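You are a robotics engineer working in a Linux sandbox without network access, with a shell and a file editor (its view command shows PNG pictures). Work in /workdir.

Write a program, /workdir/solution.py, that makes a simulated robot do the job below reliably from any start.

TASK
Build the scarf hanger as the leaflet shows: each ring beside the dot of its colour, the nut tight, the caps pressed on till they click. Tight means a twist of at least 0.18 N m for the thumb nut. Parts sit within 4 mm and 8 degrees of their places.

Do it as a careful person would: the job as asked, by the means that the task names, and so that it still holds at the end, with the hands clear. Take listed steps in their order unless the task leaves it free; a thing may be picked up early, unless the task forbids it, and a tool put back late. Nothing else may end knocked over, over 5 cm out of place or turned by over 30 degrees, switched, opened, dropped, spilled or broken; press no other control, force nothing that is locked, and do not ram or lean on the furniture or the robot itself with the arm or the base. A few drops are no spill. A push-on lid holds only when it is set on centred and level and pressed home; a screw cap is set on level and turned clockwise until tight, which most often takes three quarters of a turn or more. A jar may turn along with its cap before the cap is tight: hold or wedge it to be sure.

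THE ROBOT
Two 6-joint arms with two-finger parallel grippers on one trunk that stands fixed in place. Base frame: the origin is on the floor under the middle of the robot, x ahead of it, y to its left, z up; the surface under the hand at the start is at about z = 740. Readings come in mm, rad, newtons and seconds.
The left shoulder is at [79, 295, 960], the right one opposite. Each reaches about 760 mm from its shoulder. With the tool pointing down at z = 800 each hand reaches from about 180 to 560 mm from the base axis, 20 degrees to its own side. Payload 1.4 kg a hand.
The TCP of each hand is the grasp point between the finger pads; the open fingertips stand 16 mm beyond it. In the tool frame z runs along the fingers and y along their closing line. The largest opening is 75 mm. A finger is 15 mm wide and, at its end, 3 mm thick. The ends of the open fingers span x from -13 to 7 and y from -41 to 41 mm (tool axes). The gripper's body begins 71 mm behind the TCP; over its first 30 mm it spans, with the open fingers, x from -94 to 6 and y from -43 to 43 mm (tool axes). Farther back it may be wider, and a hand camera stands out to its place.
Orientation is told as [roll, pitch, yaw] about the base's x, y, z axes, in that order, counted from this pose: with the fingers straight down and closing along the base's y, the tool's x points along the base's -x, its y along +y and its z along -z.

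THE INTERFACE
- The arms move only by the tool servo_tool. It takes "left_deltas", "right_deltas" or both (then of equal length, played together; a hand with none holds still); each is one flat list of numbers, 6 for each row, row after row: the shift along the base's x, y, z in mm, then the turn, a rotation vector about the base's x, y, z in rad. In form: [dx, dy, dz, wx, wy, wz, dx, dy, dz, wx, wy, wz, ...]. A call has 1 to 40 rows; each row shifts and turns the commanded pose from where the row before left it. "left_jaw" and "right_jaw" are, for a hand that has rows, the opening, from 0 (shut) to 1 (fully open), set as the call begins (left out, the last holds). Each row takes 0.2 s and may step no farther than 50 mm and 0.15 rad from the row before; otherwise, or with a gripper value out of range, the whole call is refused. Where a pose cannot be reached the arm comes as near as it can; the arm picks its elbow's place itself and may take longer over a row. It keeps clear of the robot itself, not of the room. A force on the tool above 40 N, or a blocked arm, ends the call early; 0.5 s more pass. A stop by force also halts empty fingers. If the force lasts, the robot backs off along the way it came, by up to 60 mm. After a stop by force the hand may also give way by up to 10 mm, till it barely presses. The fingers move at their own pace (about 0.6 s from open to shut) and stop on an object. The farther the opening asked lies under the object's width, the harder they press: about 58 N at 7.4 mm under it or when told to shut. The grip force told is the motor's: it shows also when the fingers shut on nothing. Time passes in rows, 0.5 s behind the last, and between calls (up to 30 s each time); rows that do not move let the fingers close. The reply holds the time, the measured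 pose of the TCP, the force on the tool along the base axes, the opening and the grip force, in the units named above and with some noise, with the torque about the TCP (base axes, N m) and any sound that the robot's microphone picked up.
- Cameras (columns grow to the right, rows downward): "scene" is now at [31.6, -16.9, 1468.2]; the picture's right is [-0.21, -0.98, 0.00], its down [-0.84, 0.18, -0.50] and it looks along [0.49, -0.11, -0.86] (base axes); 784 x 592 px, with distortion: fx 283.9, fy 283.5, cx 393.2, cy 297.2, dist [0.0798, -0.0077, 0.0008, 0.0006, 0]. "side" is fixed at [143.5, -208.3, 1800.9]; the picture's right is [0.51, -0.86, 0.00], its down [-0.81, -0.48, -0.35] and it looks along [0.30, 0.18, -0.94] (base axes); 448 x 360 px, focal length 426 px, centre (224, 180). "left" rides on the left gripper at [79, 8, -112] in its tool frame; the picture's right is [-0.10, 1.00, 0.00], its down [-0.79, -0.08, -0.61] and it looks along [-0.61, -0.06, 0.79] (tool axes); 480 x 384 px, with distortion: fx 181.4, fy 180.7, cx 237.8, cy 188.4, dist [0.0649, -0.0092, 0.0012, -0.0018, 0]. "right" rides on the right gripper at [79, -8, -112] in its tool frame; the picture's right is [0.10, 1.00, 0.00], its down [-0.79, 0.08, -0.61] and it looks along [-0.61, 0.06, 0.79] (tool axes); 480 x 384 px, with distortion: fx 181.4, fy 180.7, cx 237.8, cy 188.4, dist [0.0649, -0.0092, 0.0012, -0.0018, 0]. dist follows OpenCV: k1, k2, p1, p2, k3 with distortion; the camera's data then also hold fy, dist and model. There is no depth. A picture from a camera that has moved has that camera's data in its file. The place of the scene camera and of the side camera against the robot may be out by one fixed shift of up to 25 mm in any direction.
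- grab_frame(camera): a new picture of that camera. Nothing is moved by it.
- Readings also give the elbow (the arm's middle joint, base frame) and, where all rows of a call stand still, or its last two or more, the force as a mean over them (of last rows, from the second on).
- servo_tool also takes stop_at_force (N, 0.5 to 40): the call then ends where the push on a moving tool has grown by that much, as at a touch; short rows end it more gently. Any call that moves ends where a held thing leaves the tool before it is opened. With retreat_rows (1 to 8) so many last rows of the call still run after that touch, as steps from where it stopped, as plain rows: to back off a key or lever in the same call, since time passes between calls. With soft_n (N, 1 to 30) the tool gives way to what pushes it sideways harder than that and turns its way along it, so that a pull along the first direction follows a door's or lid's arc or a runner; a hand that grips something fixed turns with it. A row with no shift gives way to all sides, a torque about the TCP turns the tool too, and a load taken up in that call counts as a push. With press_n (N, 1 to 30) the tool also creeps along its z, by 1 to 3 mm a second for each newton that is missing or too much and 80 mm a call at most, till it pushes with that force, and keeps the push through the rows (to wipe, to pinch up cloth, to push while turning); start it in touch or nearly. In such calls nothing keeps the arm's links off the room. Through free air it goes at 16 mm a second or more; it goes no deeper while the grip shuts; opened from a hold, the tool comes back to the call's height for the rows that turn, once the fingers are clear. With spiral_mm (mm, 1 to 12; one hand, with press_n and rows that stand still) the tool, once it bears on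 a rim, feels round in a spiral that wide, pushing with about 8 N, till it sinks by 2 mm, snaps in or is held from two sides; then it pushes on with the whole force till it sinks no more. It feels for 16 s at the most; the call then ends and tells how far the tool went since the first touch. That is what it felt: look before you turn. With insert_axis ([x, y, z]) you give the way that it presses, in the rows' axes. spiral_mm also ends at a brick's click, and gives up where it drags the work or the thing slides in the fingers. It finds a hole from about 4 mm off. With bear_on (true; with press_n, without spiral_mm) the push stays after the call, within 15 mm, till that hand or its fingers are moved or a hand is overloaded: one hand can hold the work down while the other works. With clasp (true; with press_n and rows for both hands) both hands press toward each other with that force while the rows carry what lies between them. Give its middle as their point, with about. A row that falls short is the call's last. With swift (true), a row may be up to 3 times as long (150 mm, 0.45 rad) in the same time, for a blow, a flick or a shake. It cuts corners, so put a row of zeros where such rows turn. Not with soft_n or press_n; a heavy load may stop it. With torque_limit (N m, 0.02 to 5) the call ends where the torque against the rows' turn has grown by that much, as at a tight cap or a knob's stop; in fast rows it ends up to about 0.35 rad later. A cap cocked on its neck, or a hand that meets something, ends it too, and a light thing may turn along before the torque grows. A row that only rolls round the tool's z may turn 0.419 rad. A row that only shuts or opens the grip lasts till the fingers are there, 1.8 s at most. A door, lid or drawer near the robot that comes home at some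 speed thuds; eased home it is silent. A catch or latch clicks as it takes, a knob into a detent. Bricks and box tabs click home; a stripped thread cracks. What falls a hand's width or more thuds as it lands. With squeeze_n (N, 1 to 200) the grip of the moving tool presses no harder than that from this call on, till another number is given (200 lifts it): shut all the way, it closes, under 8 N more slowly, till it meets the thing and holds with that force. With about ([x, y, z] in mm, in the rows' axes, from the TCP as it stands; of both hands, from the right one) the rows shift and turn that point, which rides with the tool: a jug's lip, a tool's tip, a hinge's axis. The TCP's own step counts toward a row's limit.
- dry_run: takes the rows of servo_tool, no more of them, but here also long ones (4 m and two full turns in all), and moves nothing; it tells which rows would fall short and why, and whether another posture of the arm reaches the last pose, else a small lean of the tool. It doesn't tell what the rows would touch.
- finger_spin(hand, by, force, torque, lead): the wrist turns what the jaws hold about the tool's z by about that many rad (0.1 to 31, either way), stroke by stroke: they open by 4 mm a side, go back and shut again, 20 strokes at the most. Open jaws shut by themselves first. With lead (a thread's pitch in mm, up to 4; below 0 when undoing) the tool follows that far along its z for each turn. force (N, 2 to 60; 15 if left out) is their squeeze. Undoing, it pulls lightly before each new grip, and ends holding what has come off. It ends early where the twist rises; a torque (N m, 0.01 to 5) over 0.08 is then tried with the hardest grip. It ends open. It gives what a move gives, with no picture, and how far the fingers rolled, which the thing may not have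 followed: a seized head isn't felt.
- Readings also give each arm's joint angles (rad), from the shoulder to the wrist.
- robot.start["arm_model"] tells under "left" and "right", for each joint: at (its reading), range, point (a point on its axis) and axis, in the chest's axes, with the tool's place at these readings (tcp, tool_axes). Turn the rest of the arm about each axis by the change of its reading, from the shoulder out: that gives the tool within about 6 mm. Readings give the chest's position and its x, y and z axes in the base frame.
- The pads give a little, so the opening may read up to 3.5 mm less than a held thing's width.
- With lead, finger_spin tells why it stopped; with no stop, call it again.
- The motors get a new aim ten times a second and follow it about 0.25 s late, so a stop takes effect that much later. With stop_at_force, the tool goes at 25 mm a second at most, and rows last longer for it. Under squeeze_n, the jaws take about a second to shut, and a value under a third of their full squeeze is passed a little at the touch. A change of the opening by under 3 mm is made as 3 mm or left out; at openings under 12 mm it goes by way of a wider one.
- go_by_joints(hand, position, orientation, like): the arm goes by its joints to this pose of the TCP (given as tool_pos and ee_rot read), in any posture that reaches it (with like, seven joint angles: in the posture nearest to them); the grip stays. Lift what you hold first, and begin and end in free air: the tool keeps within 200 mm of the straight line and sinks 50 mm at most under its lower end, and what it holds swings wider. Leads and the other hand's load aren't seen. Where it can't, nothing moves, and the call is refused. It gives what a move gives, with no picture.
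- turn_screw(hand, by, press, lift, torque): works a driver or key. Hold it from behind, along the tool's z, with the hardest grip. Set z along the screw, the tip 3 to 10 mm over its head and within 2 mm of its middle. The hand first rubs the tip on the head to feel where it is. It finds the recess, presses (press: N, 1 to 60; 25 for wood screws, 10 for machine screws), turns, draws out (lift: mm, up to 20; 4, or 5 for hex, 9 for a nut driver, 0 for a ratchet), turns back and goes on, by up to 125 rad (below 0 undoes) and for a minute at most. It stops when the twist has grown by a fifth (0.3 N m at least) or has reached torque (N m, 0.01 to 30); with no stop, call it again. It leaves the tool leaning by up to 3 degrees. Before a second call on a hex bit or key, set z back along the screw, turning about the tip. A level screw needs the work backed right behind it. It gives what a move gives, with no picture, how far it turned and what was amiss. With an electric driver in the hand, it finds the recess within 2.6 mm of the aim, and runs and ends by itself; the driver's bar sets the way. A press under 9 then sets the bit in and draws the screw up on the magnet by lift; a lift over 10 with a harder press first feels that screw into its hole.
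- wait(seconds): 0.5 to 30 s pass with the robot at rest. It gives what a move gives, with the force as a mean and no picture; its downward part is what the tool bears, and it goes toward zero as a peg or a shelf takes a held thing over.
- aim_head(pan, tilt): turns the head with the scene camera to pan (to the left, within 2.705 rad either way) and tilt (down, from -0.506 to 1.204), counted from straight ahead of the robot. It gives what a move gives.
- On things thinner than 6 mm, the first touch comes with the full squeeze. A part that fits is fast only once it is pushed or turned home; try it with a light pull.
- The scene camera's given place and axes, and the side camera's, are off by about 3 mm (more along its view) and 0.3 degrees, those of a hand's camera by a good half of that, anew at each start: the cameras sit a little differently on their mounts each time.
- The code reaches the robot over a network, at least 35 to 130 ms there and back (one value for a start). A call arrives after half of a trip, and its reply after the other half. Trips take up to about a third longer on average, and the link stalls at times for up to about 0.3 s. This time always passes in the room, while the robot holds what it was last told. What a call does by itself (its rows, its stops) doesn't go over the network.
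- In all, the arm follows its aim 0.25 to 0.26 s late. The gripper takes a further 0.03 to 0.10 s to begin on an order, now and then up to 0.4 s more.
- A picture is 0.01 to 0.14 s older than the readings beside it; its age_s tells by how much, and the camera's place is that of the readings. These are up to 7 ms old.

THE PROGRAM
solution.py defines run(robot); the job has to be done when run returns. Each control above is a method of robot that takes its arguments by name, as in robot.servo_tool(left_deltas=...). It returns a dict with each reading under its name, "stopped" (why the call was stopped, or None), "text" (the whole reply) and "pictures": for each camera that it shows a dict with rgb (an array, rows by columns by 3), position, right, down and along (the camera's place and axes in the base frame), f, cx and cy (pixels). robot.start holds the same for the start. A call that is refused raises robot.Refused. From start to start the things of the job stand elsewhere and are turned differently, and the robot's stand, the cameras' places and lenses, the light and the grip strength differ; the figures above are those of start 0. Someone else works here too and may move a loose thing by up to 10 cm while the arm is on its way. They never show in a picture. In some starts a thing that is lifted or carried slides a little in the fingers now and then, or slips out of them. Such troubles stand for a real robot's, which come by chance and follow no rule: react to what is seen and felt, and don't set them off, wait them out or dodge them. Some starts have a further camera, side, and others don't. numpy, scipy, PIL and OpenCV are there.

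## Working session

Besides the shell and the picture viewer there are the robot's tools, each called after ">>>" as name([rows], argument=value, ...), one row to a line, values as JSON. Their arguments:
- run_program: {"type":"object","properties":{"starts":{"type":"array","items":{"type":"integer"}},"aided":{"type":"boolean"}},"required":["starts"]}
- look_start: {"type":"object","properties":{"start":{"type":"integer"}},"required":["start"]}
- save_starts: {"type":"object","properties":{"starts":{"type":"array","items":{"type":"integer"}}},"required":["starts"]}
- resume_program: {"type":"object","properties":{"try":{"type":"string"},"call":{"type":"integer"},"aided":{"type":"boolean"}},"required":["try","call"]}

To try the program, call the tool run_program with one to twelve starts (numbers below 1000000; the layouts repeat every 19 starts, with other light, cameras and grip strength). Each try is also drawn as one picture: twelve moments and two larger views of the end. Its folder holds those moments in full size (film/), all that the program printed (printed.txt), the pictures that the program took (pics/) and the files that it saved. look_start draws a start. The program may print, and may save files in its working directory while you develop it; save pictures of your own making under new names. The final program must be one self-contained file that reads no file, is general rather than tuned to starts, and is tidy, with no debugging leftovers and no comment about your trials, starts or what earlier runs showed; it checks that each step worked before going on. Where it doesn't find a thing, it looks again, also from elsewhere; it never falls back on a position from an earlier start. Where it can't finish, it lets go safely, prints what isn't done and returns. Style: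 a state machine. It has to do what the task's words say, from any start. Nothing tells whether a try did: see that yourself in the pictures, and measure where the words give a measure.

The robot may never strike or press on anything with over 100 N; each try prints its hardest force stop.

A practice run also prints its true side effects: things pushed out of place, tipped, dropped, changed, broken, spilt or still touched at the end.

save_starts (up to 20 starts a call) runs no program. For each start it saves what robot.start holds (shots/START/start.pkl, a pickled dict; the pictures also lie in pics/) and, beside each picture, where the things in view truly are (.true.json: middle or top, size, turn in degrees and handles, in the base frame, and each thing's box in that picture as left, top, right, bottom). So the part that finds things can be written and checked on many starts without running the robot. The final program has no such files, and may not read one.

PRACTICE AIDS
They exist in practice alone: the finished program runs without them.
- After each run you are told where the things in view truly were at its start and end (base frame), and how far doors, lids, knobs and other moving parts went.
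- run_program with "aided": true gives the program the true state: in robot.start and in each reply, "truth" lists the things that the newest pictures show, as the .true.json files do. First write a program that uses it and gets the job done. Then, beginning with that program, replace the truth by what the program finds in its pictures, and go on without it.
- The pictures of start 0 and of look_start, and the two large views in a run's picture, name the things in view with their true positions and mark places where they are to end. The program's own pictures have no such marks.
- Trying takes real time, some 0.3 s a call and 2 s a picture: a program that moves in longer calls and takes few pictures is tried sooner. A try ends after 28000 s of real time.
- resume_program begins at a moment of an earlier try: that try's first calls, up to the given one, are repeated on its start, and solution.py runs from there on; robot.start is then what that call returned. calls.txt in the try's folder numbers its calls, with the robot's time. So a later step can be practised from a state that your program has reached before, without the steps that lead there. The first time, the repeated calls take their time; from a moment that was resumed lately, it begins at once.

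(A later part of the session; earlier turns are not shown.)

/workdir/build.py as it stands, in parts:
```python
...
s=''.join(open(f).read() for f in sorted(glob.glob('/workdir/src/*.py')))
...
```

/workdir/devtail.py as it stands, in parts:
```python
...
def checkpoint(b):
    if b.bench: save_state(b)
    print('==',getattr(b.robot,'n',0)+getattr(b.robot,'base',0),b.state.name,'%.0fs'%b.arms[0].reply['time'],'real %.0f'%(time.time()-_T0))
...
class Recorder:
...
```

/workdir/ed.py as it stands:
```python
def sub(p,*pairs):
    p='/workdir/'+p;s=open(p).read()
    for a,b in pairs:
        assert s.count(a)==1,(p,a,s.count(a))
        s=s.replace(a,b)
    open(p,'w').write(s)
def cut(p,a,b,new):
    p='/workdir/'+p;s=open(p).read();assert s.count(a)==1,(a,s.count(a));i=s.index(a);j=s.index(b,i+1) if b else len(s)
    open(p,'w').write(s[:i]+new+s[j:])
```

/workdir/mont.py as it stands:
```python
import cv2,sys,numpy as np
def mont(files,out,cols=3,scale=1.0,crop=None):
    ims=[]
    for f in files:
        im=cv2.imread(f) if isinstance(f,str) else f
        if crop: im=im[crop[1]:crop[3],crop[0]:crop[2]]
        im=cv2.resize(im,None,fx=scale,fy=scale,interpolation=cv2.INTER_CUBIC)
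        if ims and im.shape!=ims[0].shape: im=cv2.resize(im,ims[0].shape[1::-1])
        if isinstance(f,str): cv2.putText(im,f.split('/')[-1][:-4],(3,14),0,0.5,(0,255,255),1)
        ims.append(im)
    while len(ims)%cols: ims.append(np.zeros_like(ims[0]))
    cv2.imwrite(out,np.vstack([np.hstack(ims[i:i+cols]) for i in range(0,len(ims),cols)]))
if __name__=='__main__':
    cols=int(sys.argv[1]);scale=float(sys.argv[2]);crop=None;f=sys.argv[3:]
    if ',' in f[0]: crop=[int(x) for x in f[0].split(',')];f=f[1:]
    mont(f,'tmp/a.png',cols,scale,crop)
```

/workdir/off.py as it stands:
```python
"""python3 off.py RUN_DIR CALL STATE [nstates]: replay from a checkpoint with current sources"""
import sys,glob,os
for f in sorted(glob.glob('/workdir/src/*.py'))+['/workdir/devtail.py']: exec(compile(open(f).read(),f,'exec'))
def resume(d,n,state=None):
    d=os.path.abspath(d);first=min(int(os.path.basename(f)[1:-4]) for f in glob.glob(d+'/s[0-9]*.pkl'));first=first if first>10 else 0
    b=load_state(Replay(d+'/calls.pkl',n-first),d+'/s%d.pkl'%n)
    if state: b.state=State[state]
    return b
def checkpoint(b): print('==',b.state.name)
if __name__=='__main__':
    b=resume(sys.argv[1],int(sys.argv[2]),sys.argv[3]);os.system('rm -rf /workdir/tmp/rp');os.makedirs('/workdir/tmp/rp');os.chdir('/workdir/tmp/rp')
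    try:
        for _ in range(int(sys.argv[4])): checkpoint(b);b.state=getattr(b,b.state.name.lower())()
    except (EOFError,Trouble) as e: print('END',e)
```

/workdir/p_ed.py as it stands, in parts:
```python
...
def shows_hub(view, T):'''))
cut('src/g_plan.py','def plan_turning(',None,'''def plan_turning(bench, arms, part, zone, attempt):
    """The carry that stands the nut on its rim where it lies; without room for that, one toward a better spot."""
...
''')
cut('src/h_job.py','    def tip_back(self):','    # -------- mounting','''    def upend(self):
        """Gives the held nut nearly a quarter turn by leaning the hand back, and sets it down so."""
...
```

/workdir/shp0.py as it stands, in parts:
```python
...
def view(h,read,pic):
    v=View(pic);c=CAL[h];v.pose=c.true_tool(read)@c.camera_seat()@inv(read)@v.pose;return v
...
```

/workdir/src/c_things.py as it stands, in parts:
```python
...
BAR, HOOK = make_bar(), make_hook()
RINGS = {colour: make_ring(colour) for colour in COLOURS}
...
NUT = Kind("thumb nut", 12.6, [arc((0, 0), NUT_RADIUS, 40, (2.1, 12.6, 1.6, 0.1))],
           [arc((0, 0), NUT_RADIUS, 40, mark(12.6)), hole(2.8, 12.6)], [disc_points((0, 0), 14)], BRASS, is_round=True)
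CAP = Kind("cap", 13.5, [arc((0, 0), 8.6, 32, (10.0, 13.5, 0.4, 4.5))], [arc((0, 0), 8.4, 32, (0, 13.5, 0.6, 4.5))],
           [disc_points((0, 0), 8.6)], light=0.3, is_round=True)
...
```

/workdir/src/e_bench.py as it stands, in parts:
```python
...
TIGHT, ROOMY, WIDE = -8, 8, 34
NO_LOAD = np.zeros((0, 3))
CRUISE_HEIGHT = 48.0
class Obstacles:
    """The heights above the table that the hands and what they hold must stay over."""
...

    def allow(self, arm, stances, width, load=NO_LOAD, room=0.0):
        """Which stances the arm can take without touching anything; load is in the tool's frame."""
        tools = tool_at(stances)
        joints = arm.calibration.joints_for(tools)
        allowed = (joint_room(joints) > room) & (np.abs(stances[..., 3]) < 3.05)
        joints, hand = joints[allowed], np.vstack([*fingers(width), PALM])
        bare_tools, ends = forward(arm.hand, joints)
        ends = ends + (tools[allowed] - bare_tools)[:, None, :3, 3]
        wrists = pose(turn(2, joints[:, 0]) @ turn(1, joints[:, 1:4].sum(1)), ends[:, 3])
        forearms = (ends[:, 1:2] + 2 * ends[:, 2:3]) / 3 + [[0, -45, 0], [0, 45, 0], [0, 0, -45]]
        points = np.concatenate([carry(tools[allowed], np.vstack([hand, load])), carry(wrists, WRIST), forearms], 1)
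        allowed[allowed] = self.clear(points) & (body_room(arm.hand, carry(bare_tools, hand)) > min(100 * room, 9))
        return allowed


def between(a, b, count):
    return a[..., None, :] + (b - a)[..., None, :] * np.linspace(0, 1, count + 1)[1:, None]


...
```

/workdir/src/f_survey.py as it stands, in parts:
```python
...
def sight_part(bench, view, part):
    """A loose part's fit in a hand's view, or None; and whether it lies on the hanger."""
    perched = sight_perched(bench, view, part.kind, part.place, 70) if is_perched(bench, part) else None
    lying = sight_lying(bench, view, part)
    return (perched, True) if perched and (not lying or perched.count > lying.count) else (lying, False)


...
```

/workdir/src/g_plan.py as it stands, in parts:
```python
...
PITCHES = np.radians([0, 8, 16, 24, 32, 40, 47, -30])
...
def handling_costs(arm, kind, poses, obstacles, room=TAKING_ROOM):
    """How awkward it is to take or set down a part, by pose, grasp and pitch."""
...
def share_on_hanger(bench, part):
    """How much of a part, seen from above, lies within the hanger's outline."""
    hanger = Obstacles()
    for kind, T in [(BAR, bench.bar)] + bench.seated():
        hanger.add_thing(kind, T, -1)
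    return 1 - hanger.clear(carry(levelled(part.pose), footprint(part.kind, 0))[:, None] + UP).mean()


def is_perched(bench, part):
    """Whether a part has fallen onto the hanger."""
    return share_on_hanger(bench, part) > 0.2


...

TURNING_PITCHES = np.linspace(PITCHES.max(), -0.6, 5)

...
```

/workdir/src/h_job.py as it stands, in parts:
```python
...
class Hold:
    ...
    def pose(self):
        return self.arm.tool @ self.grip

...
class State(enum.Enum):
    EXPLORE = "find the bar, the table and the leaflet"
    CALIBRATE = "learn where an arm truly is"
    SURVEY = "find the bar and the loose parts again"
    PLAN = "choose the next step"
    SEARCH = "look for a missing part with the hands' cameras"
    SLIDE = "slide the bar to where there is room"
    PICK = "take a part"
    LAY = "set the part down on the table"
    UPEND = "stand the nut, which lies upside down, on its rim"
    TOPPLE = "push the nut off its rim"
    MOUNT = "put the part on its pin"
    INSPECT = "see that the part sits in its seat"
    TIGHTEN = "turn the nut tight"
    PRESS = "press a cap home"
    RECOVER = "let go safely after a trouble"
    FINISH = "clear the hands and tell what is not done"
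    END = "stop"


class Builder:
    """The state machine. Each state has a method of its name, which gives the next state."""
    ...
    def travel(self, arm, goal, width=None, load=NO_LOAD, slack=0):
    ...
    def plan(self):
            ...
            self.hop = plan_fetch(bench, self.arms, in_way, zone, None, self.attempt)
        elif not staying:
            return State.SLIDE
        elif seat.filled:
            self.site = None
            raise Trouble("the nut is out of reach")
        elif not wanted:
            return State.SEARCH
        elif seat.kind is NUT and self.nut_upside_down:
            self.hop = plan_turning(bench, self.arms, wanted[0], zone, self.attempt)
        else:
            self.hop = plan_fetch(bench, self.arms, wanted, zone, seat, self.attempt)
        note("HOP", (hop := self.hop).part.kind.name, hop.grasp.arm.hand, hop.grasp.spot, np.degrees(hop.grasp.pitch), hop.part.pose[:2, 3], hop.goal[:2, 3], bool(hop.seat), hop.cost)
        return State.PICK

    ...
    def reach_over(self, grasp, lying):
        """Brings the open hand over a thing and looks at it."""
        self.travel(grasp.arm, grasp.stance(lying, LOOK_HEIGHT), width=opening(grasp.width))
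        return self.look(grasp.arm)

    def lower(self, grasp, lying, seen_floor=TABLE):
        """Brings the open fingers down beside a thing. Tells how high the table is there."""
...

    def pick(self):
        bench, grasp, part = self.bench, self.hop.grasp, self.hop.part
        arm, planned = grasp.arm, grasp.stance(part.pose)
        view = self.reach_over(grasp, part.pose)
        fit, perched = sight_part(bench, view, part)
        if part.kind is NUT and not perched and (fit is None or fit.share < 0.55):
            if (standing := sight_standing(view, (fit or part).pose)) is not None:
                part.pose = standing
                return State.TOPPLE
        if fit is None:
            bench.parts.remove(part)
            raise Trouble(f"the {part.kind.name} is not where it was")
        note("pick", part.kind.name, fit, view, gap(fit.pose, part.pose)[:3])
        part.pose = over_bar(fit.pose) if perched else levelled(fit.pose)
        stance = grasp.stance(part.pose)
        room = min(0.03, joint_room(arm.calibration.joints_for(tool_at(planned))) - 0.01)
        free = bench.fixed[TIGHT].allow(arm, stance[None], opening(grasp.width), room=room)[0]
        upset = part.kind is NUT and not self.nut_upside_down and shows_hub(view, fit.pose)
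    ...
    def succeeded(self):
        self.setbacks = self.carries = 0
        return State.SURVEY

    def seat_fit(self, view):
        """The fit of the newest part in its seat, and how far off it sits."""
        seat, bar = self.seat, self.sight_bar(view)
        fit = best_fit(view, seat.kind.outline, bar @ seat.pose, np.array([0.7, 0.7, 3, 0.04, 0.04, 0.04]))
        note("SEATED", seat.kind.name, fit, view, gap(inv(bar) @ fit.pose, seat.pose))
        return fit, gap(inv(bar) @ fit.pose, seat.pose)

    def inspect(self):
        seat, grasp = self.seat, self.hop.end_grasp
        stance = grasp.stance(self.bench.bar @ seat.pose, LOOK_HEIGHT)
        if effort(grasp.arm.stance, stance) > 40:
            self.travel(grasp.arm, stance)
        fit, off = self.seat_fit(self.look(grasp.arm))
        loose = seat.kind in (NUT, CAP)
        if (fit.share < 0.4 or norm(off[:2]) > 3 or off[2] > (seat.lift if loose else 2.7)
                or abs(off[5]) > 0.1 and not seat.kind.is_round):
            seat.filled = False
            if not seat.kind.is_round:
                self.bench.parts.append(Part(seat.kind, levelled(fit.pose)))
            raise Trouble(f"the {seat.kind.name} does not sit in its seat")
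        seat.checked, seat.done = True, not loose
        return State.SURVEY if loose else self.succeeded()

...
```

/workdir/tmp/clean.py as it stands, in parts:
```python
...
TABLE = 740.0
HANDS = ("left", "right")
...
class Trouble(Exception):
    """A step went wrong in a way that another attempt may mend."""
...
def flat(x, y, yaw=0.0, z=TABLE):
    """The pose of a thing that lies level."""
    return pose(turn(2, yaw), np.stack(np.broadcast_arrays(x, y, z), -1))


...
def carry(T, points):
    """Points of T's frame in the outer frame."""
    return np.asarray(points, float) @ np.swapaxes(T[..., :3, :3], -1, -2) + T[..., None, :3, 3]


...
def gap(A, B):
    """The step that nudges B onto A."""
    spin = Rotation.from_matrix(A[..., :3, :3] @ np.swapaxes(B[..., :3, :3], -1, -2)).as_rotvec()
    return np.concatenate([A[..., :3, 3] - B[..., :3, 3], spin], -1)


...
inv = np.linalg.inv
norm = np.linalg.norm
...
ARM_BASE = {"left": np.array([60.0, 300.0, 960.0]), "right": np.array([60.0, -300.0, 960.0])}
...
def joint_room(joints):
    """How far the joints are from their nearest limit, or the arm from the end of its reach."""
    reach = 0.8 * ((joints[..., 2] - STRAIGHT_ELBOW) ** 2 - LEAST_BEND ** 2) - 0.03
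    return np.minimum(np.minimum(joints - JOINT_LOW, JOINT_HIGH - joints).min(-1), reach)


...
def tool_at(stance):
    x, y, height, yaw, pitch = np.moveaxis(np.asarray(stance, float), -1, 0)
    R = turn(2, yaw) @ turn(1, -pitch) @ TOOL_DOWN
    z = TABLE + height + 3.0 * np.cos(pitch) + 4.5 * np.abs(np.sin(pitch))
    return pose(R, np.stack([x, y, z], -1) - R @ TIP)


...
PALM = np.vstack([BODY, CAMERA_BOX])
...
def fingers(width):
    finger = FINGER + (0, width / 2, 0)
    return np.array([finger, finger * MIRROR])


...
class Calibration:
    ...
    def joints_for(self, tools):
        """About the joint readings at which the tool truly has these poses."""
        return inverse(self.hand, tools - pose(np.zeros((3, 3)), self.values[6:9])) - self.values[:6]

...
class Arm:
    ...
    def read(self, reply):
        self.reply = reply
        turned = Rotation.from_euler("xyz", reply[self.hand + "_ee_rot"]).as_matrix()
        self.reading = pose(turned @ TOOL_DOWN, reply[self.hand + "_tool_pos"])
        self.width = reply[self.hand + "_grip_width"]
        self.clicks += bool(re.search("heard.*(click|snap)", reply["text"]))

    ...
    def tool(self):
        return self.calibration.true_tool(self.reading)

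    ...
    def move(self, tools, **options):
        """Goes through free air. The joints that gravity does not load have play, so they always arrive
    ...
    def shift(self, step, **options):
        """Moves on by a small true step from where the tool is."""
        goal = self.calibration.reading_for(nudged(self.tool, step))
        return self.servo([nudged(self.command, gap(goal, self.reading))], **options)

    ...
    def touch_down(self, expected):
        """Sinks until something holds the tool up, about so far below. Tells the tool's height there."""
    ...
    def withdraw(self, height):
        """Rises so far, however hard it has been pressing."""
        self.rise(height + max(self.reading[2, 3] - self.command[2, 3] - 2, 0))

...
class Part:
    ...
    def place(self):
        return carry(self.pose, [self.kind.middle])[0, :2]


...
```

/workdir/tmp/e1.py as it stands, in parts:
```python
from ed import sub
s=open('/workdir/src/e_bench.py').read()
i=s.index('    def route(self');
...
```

View /workdir/tmp/a.png

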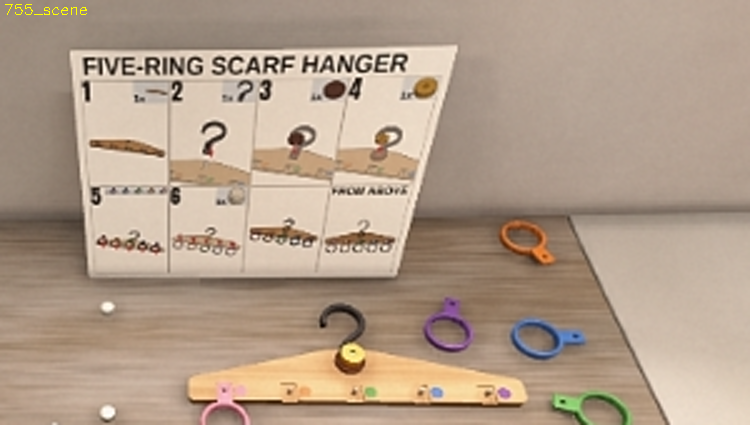

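```bash
cd /workdir && P=runs/043_start196/pics; python3 mont.py 5 1.6 440,215,630,335 $(ls $P/*_scene.png | sed -n 2,21p); python3 - <<'E'
from ed import *
sub('src/h_job.py',
('''        view = self.reach_over(grasp, part.pose)
        fit, perched = sight_part(bench, view, part)
''','''        view = self.reach_over(grasp, part.pose)
        if self.sits_after_all(part, view):
            bench.parts.remove(part)
            self.seat.filled = self.seat.checked = self.seat.done = True
            return self.succeeded()
        fit, perched = sight_part(bench, view, part)
'''),
('''    def inspect(self):
''','''    def sits(self, fit, off):
        """Whether a fit of the newest part shows it on its pin, and down where it need not be driven home."""
        seat = self.seat
        return (fit.share > 0.4 and norm(off[:2]) < 3 and off[2] < (seat.lift if seat.kind in (NUT, CAP) else 2.7)
                and (seat.kind.is_round or abs(off[5]) < 0.1))

    def sits_after_all(self, part, view):
        """Whether a hook or ring that is about to be taken off its pin proves to sit well in a new view."""
        near = norm(gap(part.pose, self.bench.bar @ self.seat.pose)[:2]) < 12
        return near and part.kind is self.seat.kind and not part.kind.is_round and self.sits(*self.seat_fit(view))

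    def inspect(self):
'''),
('''        loose = seat.kind in (NUT, CAP)
        if (fit.share < 0.4 or norm(off[:2]) > 3 or off[2] > (seat.lift if loose else 2.7)
                or abs(off[5]) > 0.1 and not seat.kind.is_round):
''','''        loose = seat.kind in (NUT, CAP)
        if not self.sits(fit, off):
'''))
E
for r in 030_start71 032_start94 033_start122 039_start161; do grep -A60 "does not sit" runs/$r/printed.txt | grep -E "^(==|HOP|pick|shut|Trying|SEATED)" | head -9 | cut -c1-170; echo; done
```

```text
Trying to see that the part sits in its seat: the hook does not sit in its seat.
== 120 RECOVER 281s real 256
== 120 SURVEY 281s real 256
== 123 PLAN 291s real 264
HOP hook right [11.8  46.    0.74  7.8 ] 8.00 [420.53   1.25] [419.93   1.56] True 1.42
== 123 PICK 291s real 264
pick hook n66/0.66 p[420.51  -1.5  737.91] r[ -0.06   0.07 -88.28] sw-0.05 [-0.02 -2.75 -2.09]
shut 2.27 7.70
== 138 MOUNT 316s real 278

Trying to see that the part sits in its seat: the hook does not sit in its seat.
== 191 RECOVER 344s real 308
== 191 SURVEY 344s real 308
== 194 PLAN 355s real 314
HOP hook right [11.8  46.    0.74  7.8 ] 0.00 [439.42 -95.  ] [440.01 -94.18] True 1.14
== 194 PICK 355s real 314
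pick hook n46/0.70 p[440.45 -94.74 741.42] r[ 0.01  0.03 90.15] sw-0.01 [1.03 0.26 1.42]
shut 3.52 7.30
== 209 MOUNT 380s real 327

Trying to see that the part sits in its seat: the hook does not sit in its seat.
== 146 RECOVER 280s real 249
== 146 SURVEY 280s real 249
== 149 PLAN 291s real 255
HOP hook right [11.8  46.    0.74  7.8 ] 0.00 [388.19  -0.16] [389.37  -0.98] True 1.14
== 149 PICK 291s real 255
pick hook n45/0.69 p[388.62   0.98 743.26] r[ 0.01  0.06 93.24] sw0.04 [0.43 1.14 3.26]
shut 6.91 7.50
== 164 MOUNT 316s real 268

Trying to see that the part sits in its seat: the hook does not sit in its seat.
== 187 RECOVER 423s real 318
== 187 SURVEY 423s real 318
== 189 PLAN 432s real 323
HOP hook right [11.6  89.81 -0.49  7.8 ] 0.00 [577.47  -2.38] [352.22 -35.55] False 6.24
== 189 PICK 432s real 329
pick hook n44/0.46 p[578.24  -1.81 738.15] r[ -0.    -0.07 137.68] sw0.00 [ 0.77  0.57 -1.85]
Trying to take a part: a finger has landed on something beside the hook.
== 197 RECOVER 454s real 338
```

View /workdir/tmp/a.png

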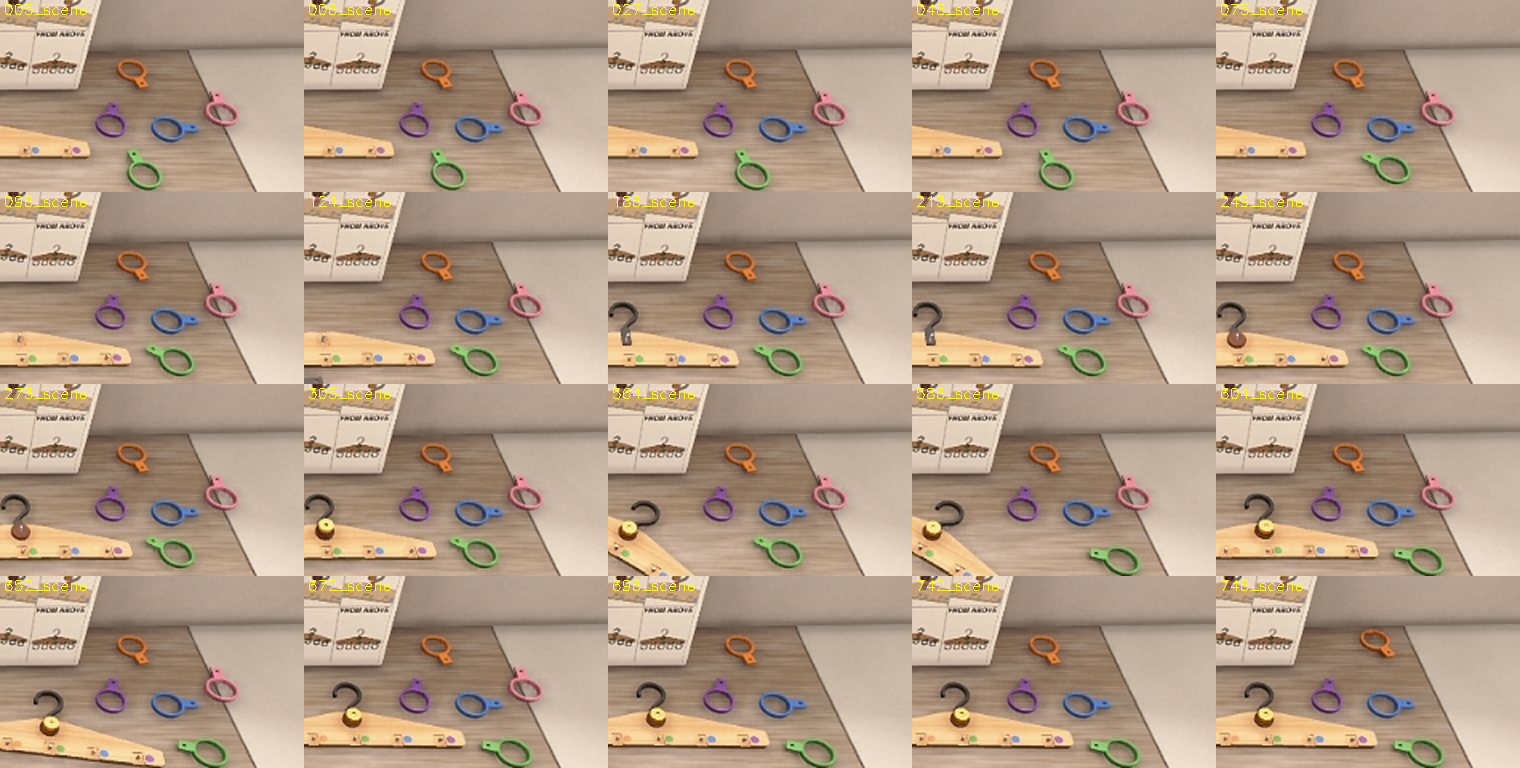

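```bash
cd /workdir && python3 - <<'E'
from ed import *
sub('src/h_job.py',
('''        if self.sits_after_all(part, view):
''','''        if part.kind is self.seat.kind is not HOOK and is_on_pin(bench, part) and self.sits(*self.seat_fit(view)):
'''),
('''    def sits_after_all(self, part, view):
        """Whether a hook or ring that is about to be taken off its pin proves to sit well in a new view."""
        near = norm(gap(part.pose, self.bench.bar @ self.seat.pose)[:2]) < 12
        return near and part.kind is self.seat.kind and not part.kind.is_round and self.sits(*self.seat_fit(view))

''',''),
('''    PICK = "take a part"
''','''    DRAG = "draw a part into reach"
    PICK = "take a part"
'''),
('''        elif seat.kind is NUT and self.nut_upside_down:
''','''        elif not any(is_graspable(bench, self.arms, part) for part in wanted):
            return State.DRAG
        elif seat.kind is NUT and self.nut_upside_down:
'''),
('''    def pick(self):
''','''    def drag(self):
        """Bears on a far part with the shut fingers and draws it nearer."""
        part = next(part for part in self.bench.parts if part.kind is self.seat.kind)
        arm, ready, rolling, over = plan_drag(self.bench, self.arms, part)
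        self.carries += 1
        self.travel(arm, ready, width=0)
        try:
            arm.move([*rolling, over], pace=0.5)
            arm.touch_down(DRAG_HEIGHT - part.kind.height)
            for _ in range(4):
                arm.shift([*gap(rolling[-1], over)[:2] / 4, -0.5, 0, 0, 0], pace=0.15)
                note("drag", arm.tool[:3, 3], arm.push)
        finally:
            arm.withdraw(DRAG_HEIGHT)
            arm.move(rolling[::-1], pace=0.5)
        return State.SURVEY

    def pick(self):
'''))
sub('src/e_bench.py',
('''    def allow(self, arm, stances, width, load=NO_LOAD, room=0.0):
        """Which stances the arm can take without touching anything; load is in the tool's frame."""
        tools = tool_at(stances)
''','''    def allow(self, arm, stances, width, load=NO_LOAD, room=0.0, tools=None):
        """Which stances the arm can take without touching anything. The load is in the tool's frame;
        tools are the poses of a hand that is rolled out of its stances."""
        tools = tool_at(stances) if tools is None else tools
'''))
sub('src/g_plan.py',
('''def is_perched(bench, part):
    """Whether a part has fallen onto the hanger."""
    return share_on_hanger(bench, part) > 0.2
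''','''def is_on_pin(bench, part):
    """Whether a hook or ring lies at its own seat."""
    return any(seat.kind is part.kind and norm(gap(part.pose, bench.bar @ seat.pose)[:2]) < 6
               for seat in bench.seats if not seat.kind.is_round)


def is_perched(bench, part):
    """Whether a part has fallen onto the hanger."""
    return share_on_hanger(bench, part) > 0.2 and not is_on_pin(bench, part)
'''),
('''TURNING_PITCHES = np''','''DRAG_HEIGHT = 28.0


def is_graspable(bench, arms, part):
    """Whether a hand could take a part if nothing else lay near."""
    return np.isfinite([handling_costs(arm, part.kind, part.pose[None], bench.fixed[TIGHT], 0) for arm in arms]).any()


def plan_drag(bench, arms, part):
    """How to get at a part beyond any grasp. Rolled on its side, a hand can lean farther and reach farther.
    Gives the arm, the stance to begin in, the poses that roll the hand there, and its pose over the part's rim."""
    arm = min(arms, key=lambda arm: norm(part.place - ARM_BASE[arm.hand][:2]))
    rim = part.kind.pieces[0]
    x, y = carry(part.pose, [(*rim.mean(0), 0)])[0, :2] - ARM_BASE[arm.hand][:2]
    yaw, far, obstacles = np.arctan2(y, x), np.hypot(x, y) - np.ptp(rim[:, 0]) / 2 + 11, bench.obstacles(part, TIGHT)

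    def stance(out, height, pitch):
        return np.r_[ARM_BASE[arm.hand][:2] + out * np.array([np.cos(yaw), np.sin(yaw)]), height, yaw, pitch]

    for pitch, pull, side in itertools.product((0.95, 1.02, 1.09), (75, 50), (1, -1)):
        ready, low = stance(far - pull, CRUISE_HEIGHT, PITCHES.max()), part.kind.height - 2
        corners = [ready, stance(far - pull, CRUISE_HEIGHT, pitch), stance(far, DRAG_HEIGHT, pitch),
                   stance(far, low, pitch), stance(far - pull, low, pitch)]
        stances = np.vstack([ready] + [between(a, b, 12) for a, b in itertools.pairwise(corners)])
        rolls = side * np.minimum(np.arange(len(stances)) / 12, 1) * np.pi / 2
        tools = tool_at(stances) @ flat(0, 0, rolls, 0)
        if obstacles.allow(arm, stances, 0, tools=tools).all():
            return arm, ready, tools[:13], tools[24]
    raise Trouble(f"no hand can reach the {part.kind.name}")


TURNING_PITCHES = np'''))
E
cat > t52.py <<'E'
exec(open('/workdir/off.py').read().split("if __name__")[0])
def note(*a,**k): pass
d='runs/039_start177'
ns=[int(l.split()[1]) for l in open(d+'/printed.txt') if l.startswith('==') and 'PLAN' in l]
b=resume(d,ns[3]);be=b.bench
arm=b.arms[1];K=RINGS['orange'];part=[p for p in be.parts if p.kind is K][0]
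print([is_graspable(be,b.arms,p) for p in be.parts])
for p in (0.82,0.95,1.02,1.09):
 for roll in (np.pi/2,-np.pi/2):
  x=np.arange(600,900,2.);st=np.stack(np.broadcast_arrays(x,-300,9,0,p),-1);T=tool_at(st)@flat(0,0,roll,0);r=joint_room(arm.calibration.joints_for(T));o=Obstacles().allow(arm,st,0,room=-1,tools=T)
  print(np.degrees(p).round(),roll>0,x[r>0].max()-60,o[r>0].any(), carry(T[0],PALM)[:,2].min()-TABLE,carry(T[0],np.vstack(fingers(0)))[:,2].min()-TABLE,arm.calibration.joints_for(T[r>0][-1]).round(2))
for dx in (-30,-20,-10,0,10,20,30):
  part.pose=flat(724+dx,-492,np.radians(111))@inv(flat(*K.middle[:2],0,0))
  try: a,ready,rolling,over=plan_drag(be,b.arms,part);print(dx,is_graspable(be,b.arms,part),ready.round(2),over[:3,3].round(),over[:3,2].round(2),over[:3,0].round(2))
  except Trouble as e: print(dx,is_graspable(be,b.arms,part),e)
E
python3 t52.py; tail -32 runs/043_start196/calls.txt | awk '{printf "%s:%s:%s ", $1,$2,substr($4,1,5)}'; cat build.py; cat devtail.py | head -70
```

```text
[np.True_, np.True_, np.True_, np.True_, np.True_, np.True_, np.True_, np.True_, np.True_, np.True_, np.True_, np.True_, np.True_]
47.0 True 700.0 True 38.42519063765894 10.80340226309761 [-0.1   1.45 -0.92 -1.32  0.09 -1.54]
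47.0 False 702.0 True 38.42519063765894 10.80340226309761 [ 0.05  1.46 -0.93 -1.32 -0.02  1.49]
54.0 True 718.0 True 26.488125502319008 10.91767255431057 [-0.1   1.5  -0.91 -1.5   0.1  -1.55]
54.0 False 720.0 True 26.488125502319008 10.91767255431057 [ 0.05  1.5  -0.92 -1.5  -0.03  1.5 ]
58.0 True 726.0 True 19.92515092966744 10.965899019524613 [-0.1   1.53 -0.92 -1.6   0.1  -1.56]
58.0 False 728.0 True 19.92515092966744 10.965899019524613 [ 0.05  1.53 -0.92 -1.6  -0.03  1.5 ]
62.0 True 732.0 True 13.308664973296231 11.004496512336459 [-0.1   1.56 -0.91 -1.71  0.1  -1.56]
62.0 False 734.0 True 13.308664973296231 11.004496512336459 [ 0.05  1.56 -0.92 -1.7  -0.03  1.51]
-30 True [ 616.88 -461.8    48.     -0.28    0.82] [ 679. -480.  781.] [ 0.78 -0.23 -0.58] [ 0.28  0.96 -0.  ]
-20 False [ 626.77 -462.16   48.     -0.28    0.82] [ 689. -480.  781.] [ 0.78 -0.22 -0.58] [ 0.28  0.96 -0.  ]
-10 False [ 636.67 -462.52   48.     -0.27    0.82] [ 699. -480.  781.] [ 0.78 -0.22 -0.58] [ 0.27  0.96 -0.  ]
0 False [ 646.57 -462.86   48.     -0.27    0.82] [ 709. -480.  781.] [ 0.78 -0.22 -0.58] [ 0.27  0.96 -0.  ]
10 False [ 656.48 -463.2    48.     -0.27    0.82] [ 719. -480.  781.] [ 0.78 -0.21 -0.58] [ 0.26  0.96 -0.  ]
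20 False [ 666.39 -463.52   48.     -0.26    0.82] [ 729. -480.  781.] [ 0.79 -0.21 -0.58] [ 0.26  0.97 -0.  ]
30 False [ 676.31 -463.84   48.     -0.26    0.82] [ 739. -480.  781.] [ 0.79 -0.21 -0.58] [ 0.26  0.97 -0.  ]
676:1340.2:servo 677:1341.2:servo 678:1341.3:grab_ 679:1342.5:servo 680:1342.6:grab_ 681:1343.8:servo 682:1343.9:grab_ 683:1346.3:servo 684:1346.4:grab_ 685:1348.1:servo 686:1348.2:grab_ 687:1349.8:servo 688:1351.0:servo 689:1352.0:servo 690:1353.2:servo 691:1354.8:servo 692:1354.9:grab_ 693:1362.9:servo 694:1363.0:grab_ 695:1377.2:servo 696:1377.3:grab_ 697:1385.8:servo 698:1396.2:grab_ 699:1407.6:grab_ 700:1419.0:grab_ 701:1430.5:grab_ 702:1441.3:grab_ 703:1452.6:grab_ 704:1463.1:grab_ 705:1473.2:grab_ 706:1484.0:grab_ 707:1495.4:grab_ import sys,glob
s=''.join(open(f).read() for f in sorted(glob.glob('/workdir/src/*.py')))
s+=open('/workdir/devtail.py').read()
for f in sys.argv[1:]: s+=open(f).read()
open('/workdir/solution.py','w').write(s);compile(s,'solution.py','exec')


# ======== DEV
import pickle, time, base64, zlib, traceback
np.set_printoptions(precision=2, suppress=True, linewidth=190)
_N=[0];QUIET={'  touch','cand','  lag','bar','  stage','ringcheck'}
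def checkpoint(b):
    if b.bench: save_state(b)
    print('==',getattr(b.robot,'n',0)+getattr(b.robot,'base',0),b.state.name,'%.0fs'%b.arms[0].reply['time'],'real %.0f'%(time.time()-_T0))
_T0=time.time()
def overlay(view, fits, tag, k=2):
    im=cv2.resize(np.clip(view.rgb[...,::-1]*110,0,255).astype(np.uint8),None,fx=k,fy=k,interpolation=cv2.INTER_CUBIC)
    im[cv2.resize(view.hidden,None,fx=k,fy=k,interpolation=cv2.INTER_NEAREST)>0,0]+=20
    for f in fits:
        P,_=silhouette(f._outline,f.pose,view.pose[:3,3])
        for u,a,s in zip(view.project(P),f.agree,f.seen):
            if s: cv2.circle(im,tuple(np.round((u+.5)*k-.5).astype(int).tolist()),0,(0,255,0) if a else (0,0,255),-1)
    _N[0]+=1;cv2.imwrite('o%03d_%s.jpg'%(_N[0],tag.replace(' ','_')),im,[1,92,cv2.IMWRITE_JPEG_SAMPLING_FACTOR,cv2.IMWRITE_JPEG_SAMPLING_FACTOR_444])
_fi=Fit.__init__
def _fi2(self,view,outline,*a,**k):
    self._outline=outline;_fi(self,view,outline,*a,**k)
Fit.__init__=_fi2
def fs(f): return 'n%d/%.2f p%s r%s sw%.2f'%(f.count,f.share,f.pose[:3,3],np.degrees(Rotation.from_matrix(f.pose[:3,:3]).as_euler('xyz')),f.swell)
def note(tag,*a):
    fits=[x for x in a if isinstance(x,Fit)];views=[x for x in a if isinstance(x,View)]
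    if tag not in QUIET: print(tag,*[fs(x) if isinstance(x,Fit) else ('%.2f'%x if isinstance(x,float) else x) for x in a if not isinstance(x,View)])
    if views and tag!='cand': overlay(views[0],fits,tag)

KINDS={k.name:k for k in [HOOK,DISC,NUT,CAP,BAR,*RINGS.values()]}
class _P(pickle.Pickler):
    def persistent_id(s,o):
        if isinstance(o,Kind): return o.name
        if isinstance(o,State): return '@s'+o.name
        if o is s.robot: return '@robot'
        if isinstance(o,type) and o.__module__==__name__: return '@c'+o.__name__
        if isinstance(o,type(note)) and o.__module__==__name__: return '@c'+o.__name__
    def reducer_override(s,o):
        if type(o).__module__==__name__ and not isinstance(o,type): return _new,(type(o),),o.__dict__
        return NotImplemented
def _new(c): return object.__new__(c)
class _U(pickle.Unpickler):
    def persistent_load(s,i): return s.robot if i=='@robot' else State[i[2:]] if i[:2]=='@s' else globals()[i[2:]] if i[:2]=='@c' else KINDS[i]
def save_state(b,name=None):
    n=getattr(b.robot,'n',0)+getattr(b.robot,'base',0)
    with open(name or 's%d.pkl'%n,'wb') as f:
        p=_P(f);p.robot=b.robot;fx=b.bench.fixed;b.bench.fixed=None;p.dump((n,{k:v for k,v in b.__dict__.items() if not callable(v)}));b.bench.fixed=fx

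def load_state(robot,name):
    u=_U(open(name,'rb'));u.robot=robot;n,d=u.load();robot.base=n;b=_new(Builder);b.nut_upside_down=False;b.__dict__.update(d);b.hop and b.hop.__dict__.setdefault("turning",False)
    b.bench.fixed={m:b.bench.furniture(16+m) for m in (-8,0,8,34)};return b
def tr(a,name):
    return [(t['centre'],t.get('yaw')) for t in a.reply.get('truth',[]) if t['name']==name]
LIMIT=[1800,4200]
class Recorder:
    def __init__(s,robot):
        s.robot=robot;s.start=robot.start;s.Refused=robot.Refused;s.base=0;s.t0=time.time();s.f=open('calls.pkl','wb');pickle.dump(dict(robot.start),s.f);s.n=0
    def __getattr__(s,name):
        def call(**k):
            if s.n>LIMIT[0] or time.time()-s.t0>LIMIT[1]: print('WATCHDOG');raise SystemExit
            r=getattr(s.robot,name)(**k);s.n+=1;pickle.dump((name,k,dict(r)),s.f);s.f.flush()
            for l in r['text'].split('\n'):
                if not l.startswith(('time','left_','right_','left j','right j','chest','head pan','taken','truth')): print('  TEXT',s.n+s.base,l[:160])
            return r
        return call
class Replay:
    class Refused(Exception): pass
    def __init__(s,path,skip=0):
        s.f=open(path,'rb');s.start=pickle.load(s.f);s.n=0;s.base=0
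        for _ in range(skip): pickle.load(s.f)
    def __getattr__(s,name):
```

```bash
cd /workdir && cat xa.py; cat > xf.py <<'E'


def run(robot):
    b=Builder(Recorder(robot))
    def step():
        checkpoint(b)
        try: b.state=getattr(b,b.state.name.lower())()
        except Trouble as e: print('TROUBLE',e);b.state=State.RECOVER
    for _ in range(14):
        step()
        if b.state is State.PLAN and all(a.calibration.done for a in b.arms): break
    far=lambda p:min(norm(p.place-ARM_BASE[h][:2]) for h in HANDS)
    seats=b.bench.seats
    kinds=[p.kind for p in sorted(b.bench.parts,key=far,reverse=True)]
    rings=[k for k in kinds if k in RINGS.values()][:2];others=[k for k in kinds if k not in RINGS.values()][:2]
    for kind in rings+others:
        b.bench.parts.sort(key=far,reverse=True)
        before=[(p.kind.name,p.place.round(),far(p).round()) for p in b.bench.parts if p.kind is kind][:1]
        b.bench.seats=[s for s in seats if s.kind is kind]+[s for s in seats if s.kind is not kind]
        b.state=State.DRAG;step();b.bench.seats=seats
        for _ in range(3):
            if b.state is State.PLAN: break
            step()
        print('DRAGGED',before,[(p.place.round(),far(p).round()) for p in b.bench.parts if p.kind is kind])
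E
python3 build.py xa.py xf.py
```

```text
def run(robot):
    try: Builder(Recorder(robot)).run()
    except Exception: traceback.print_exc(file=__import__('sys').stdout)
    print('-'*2600)
```

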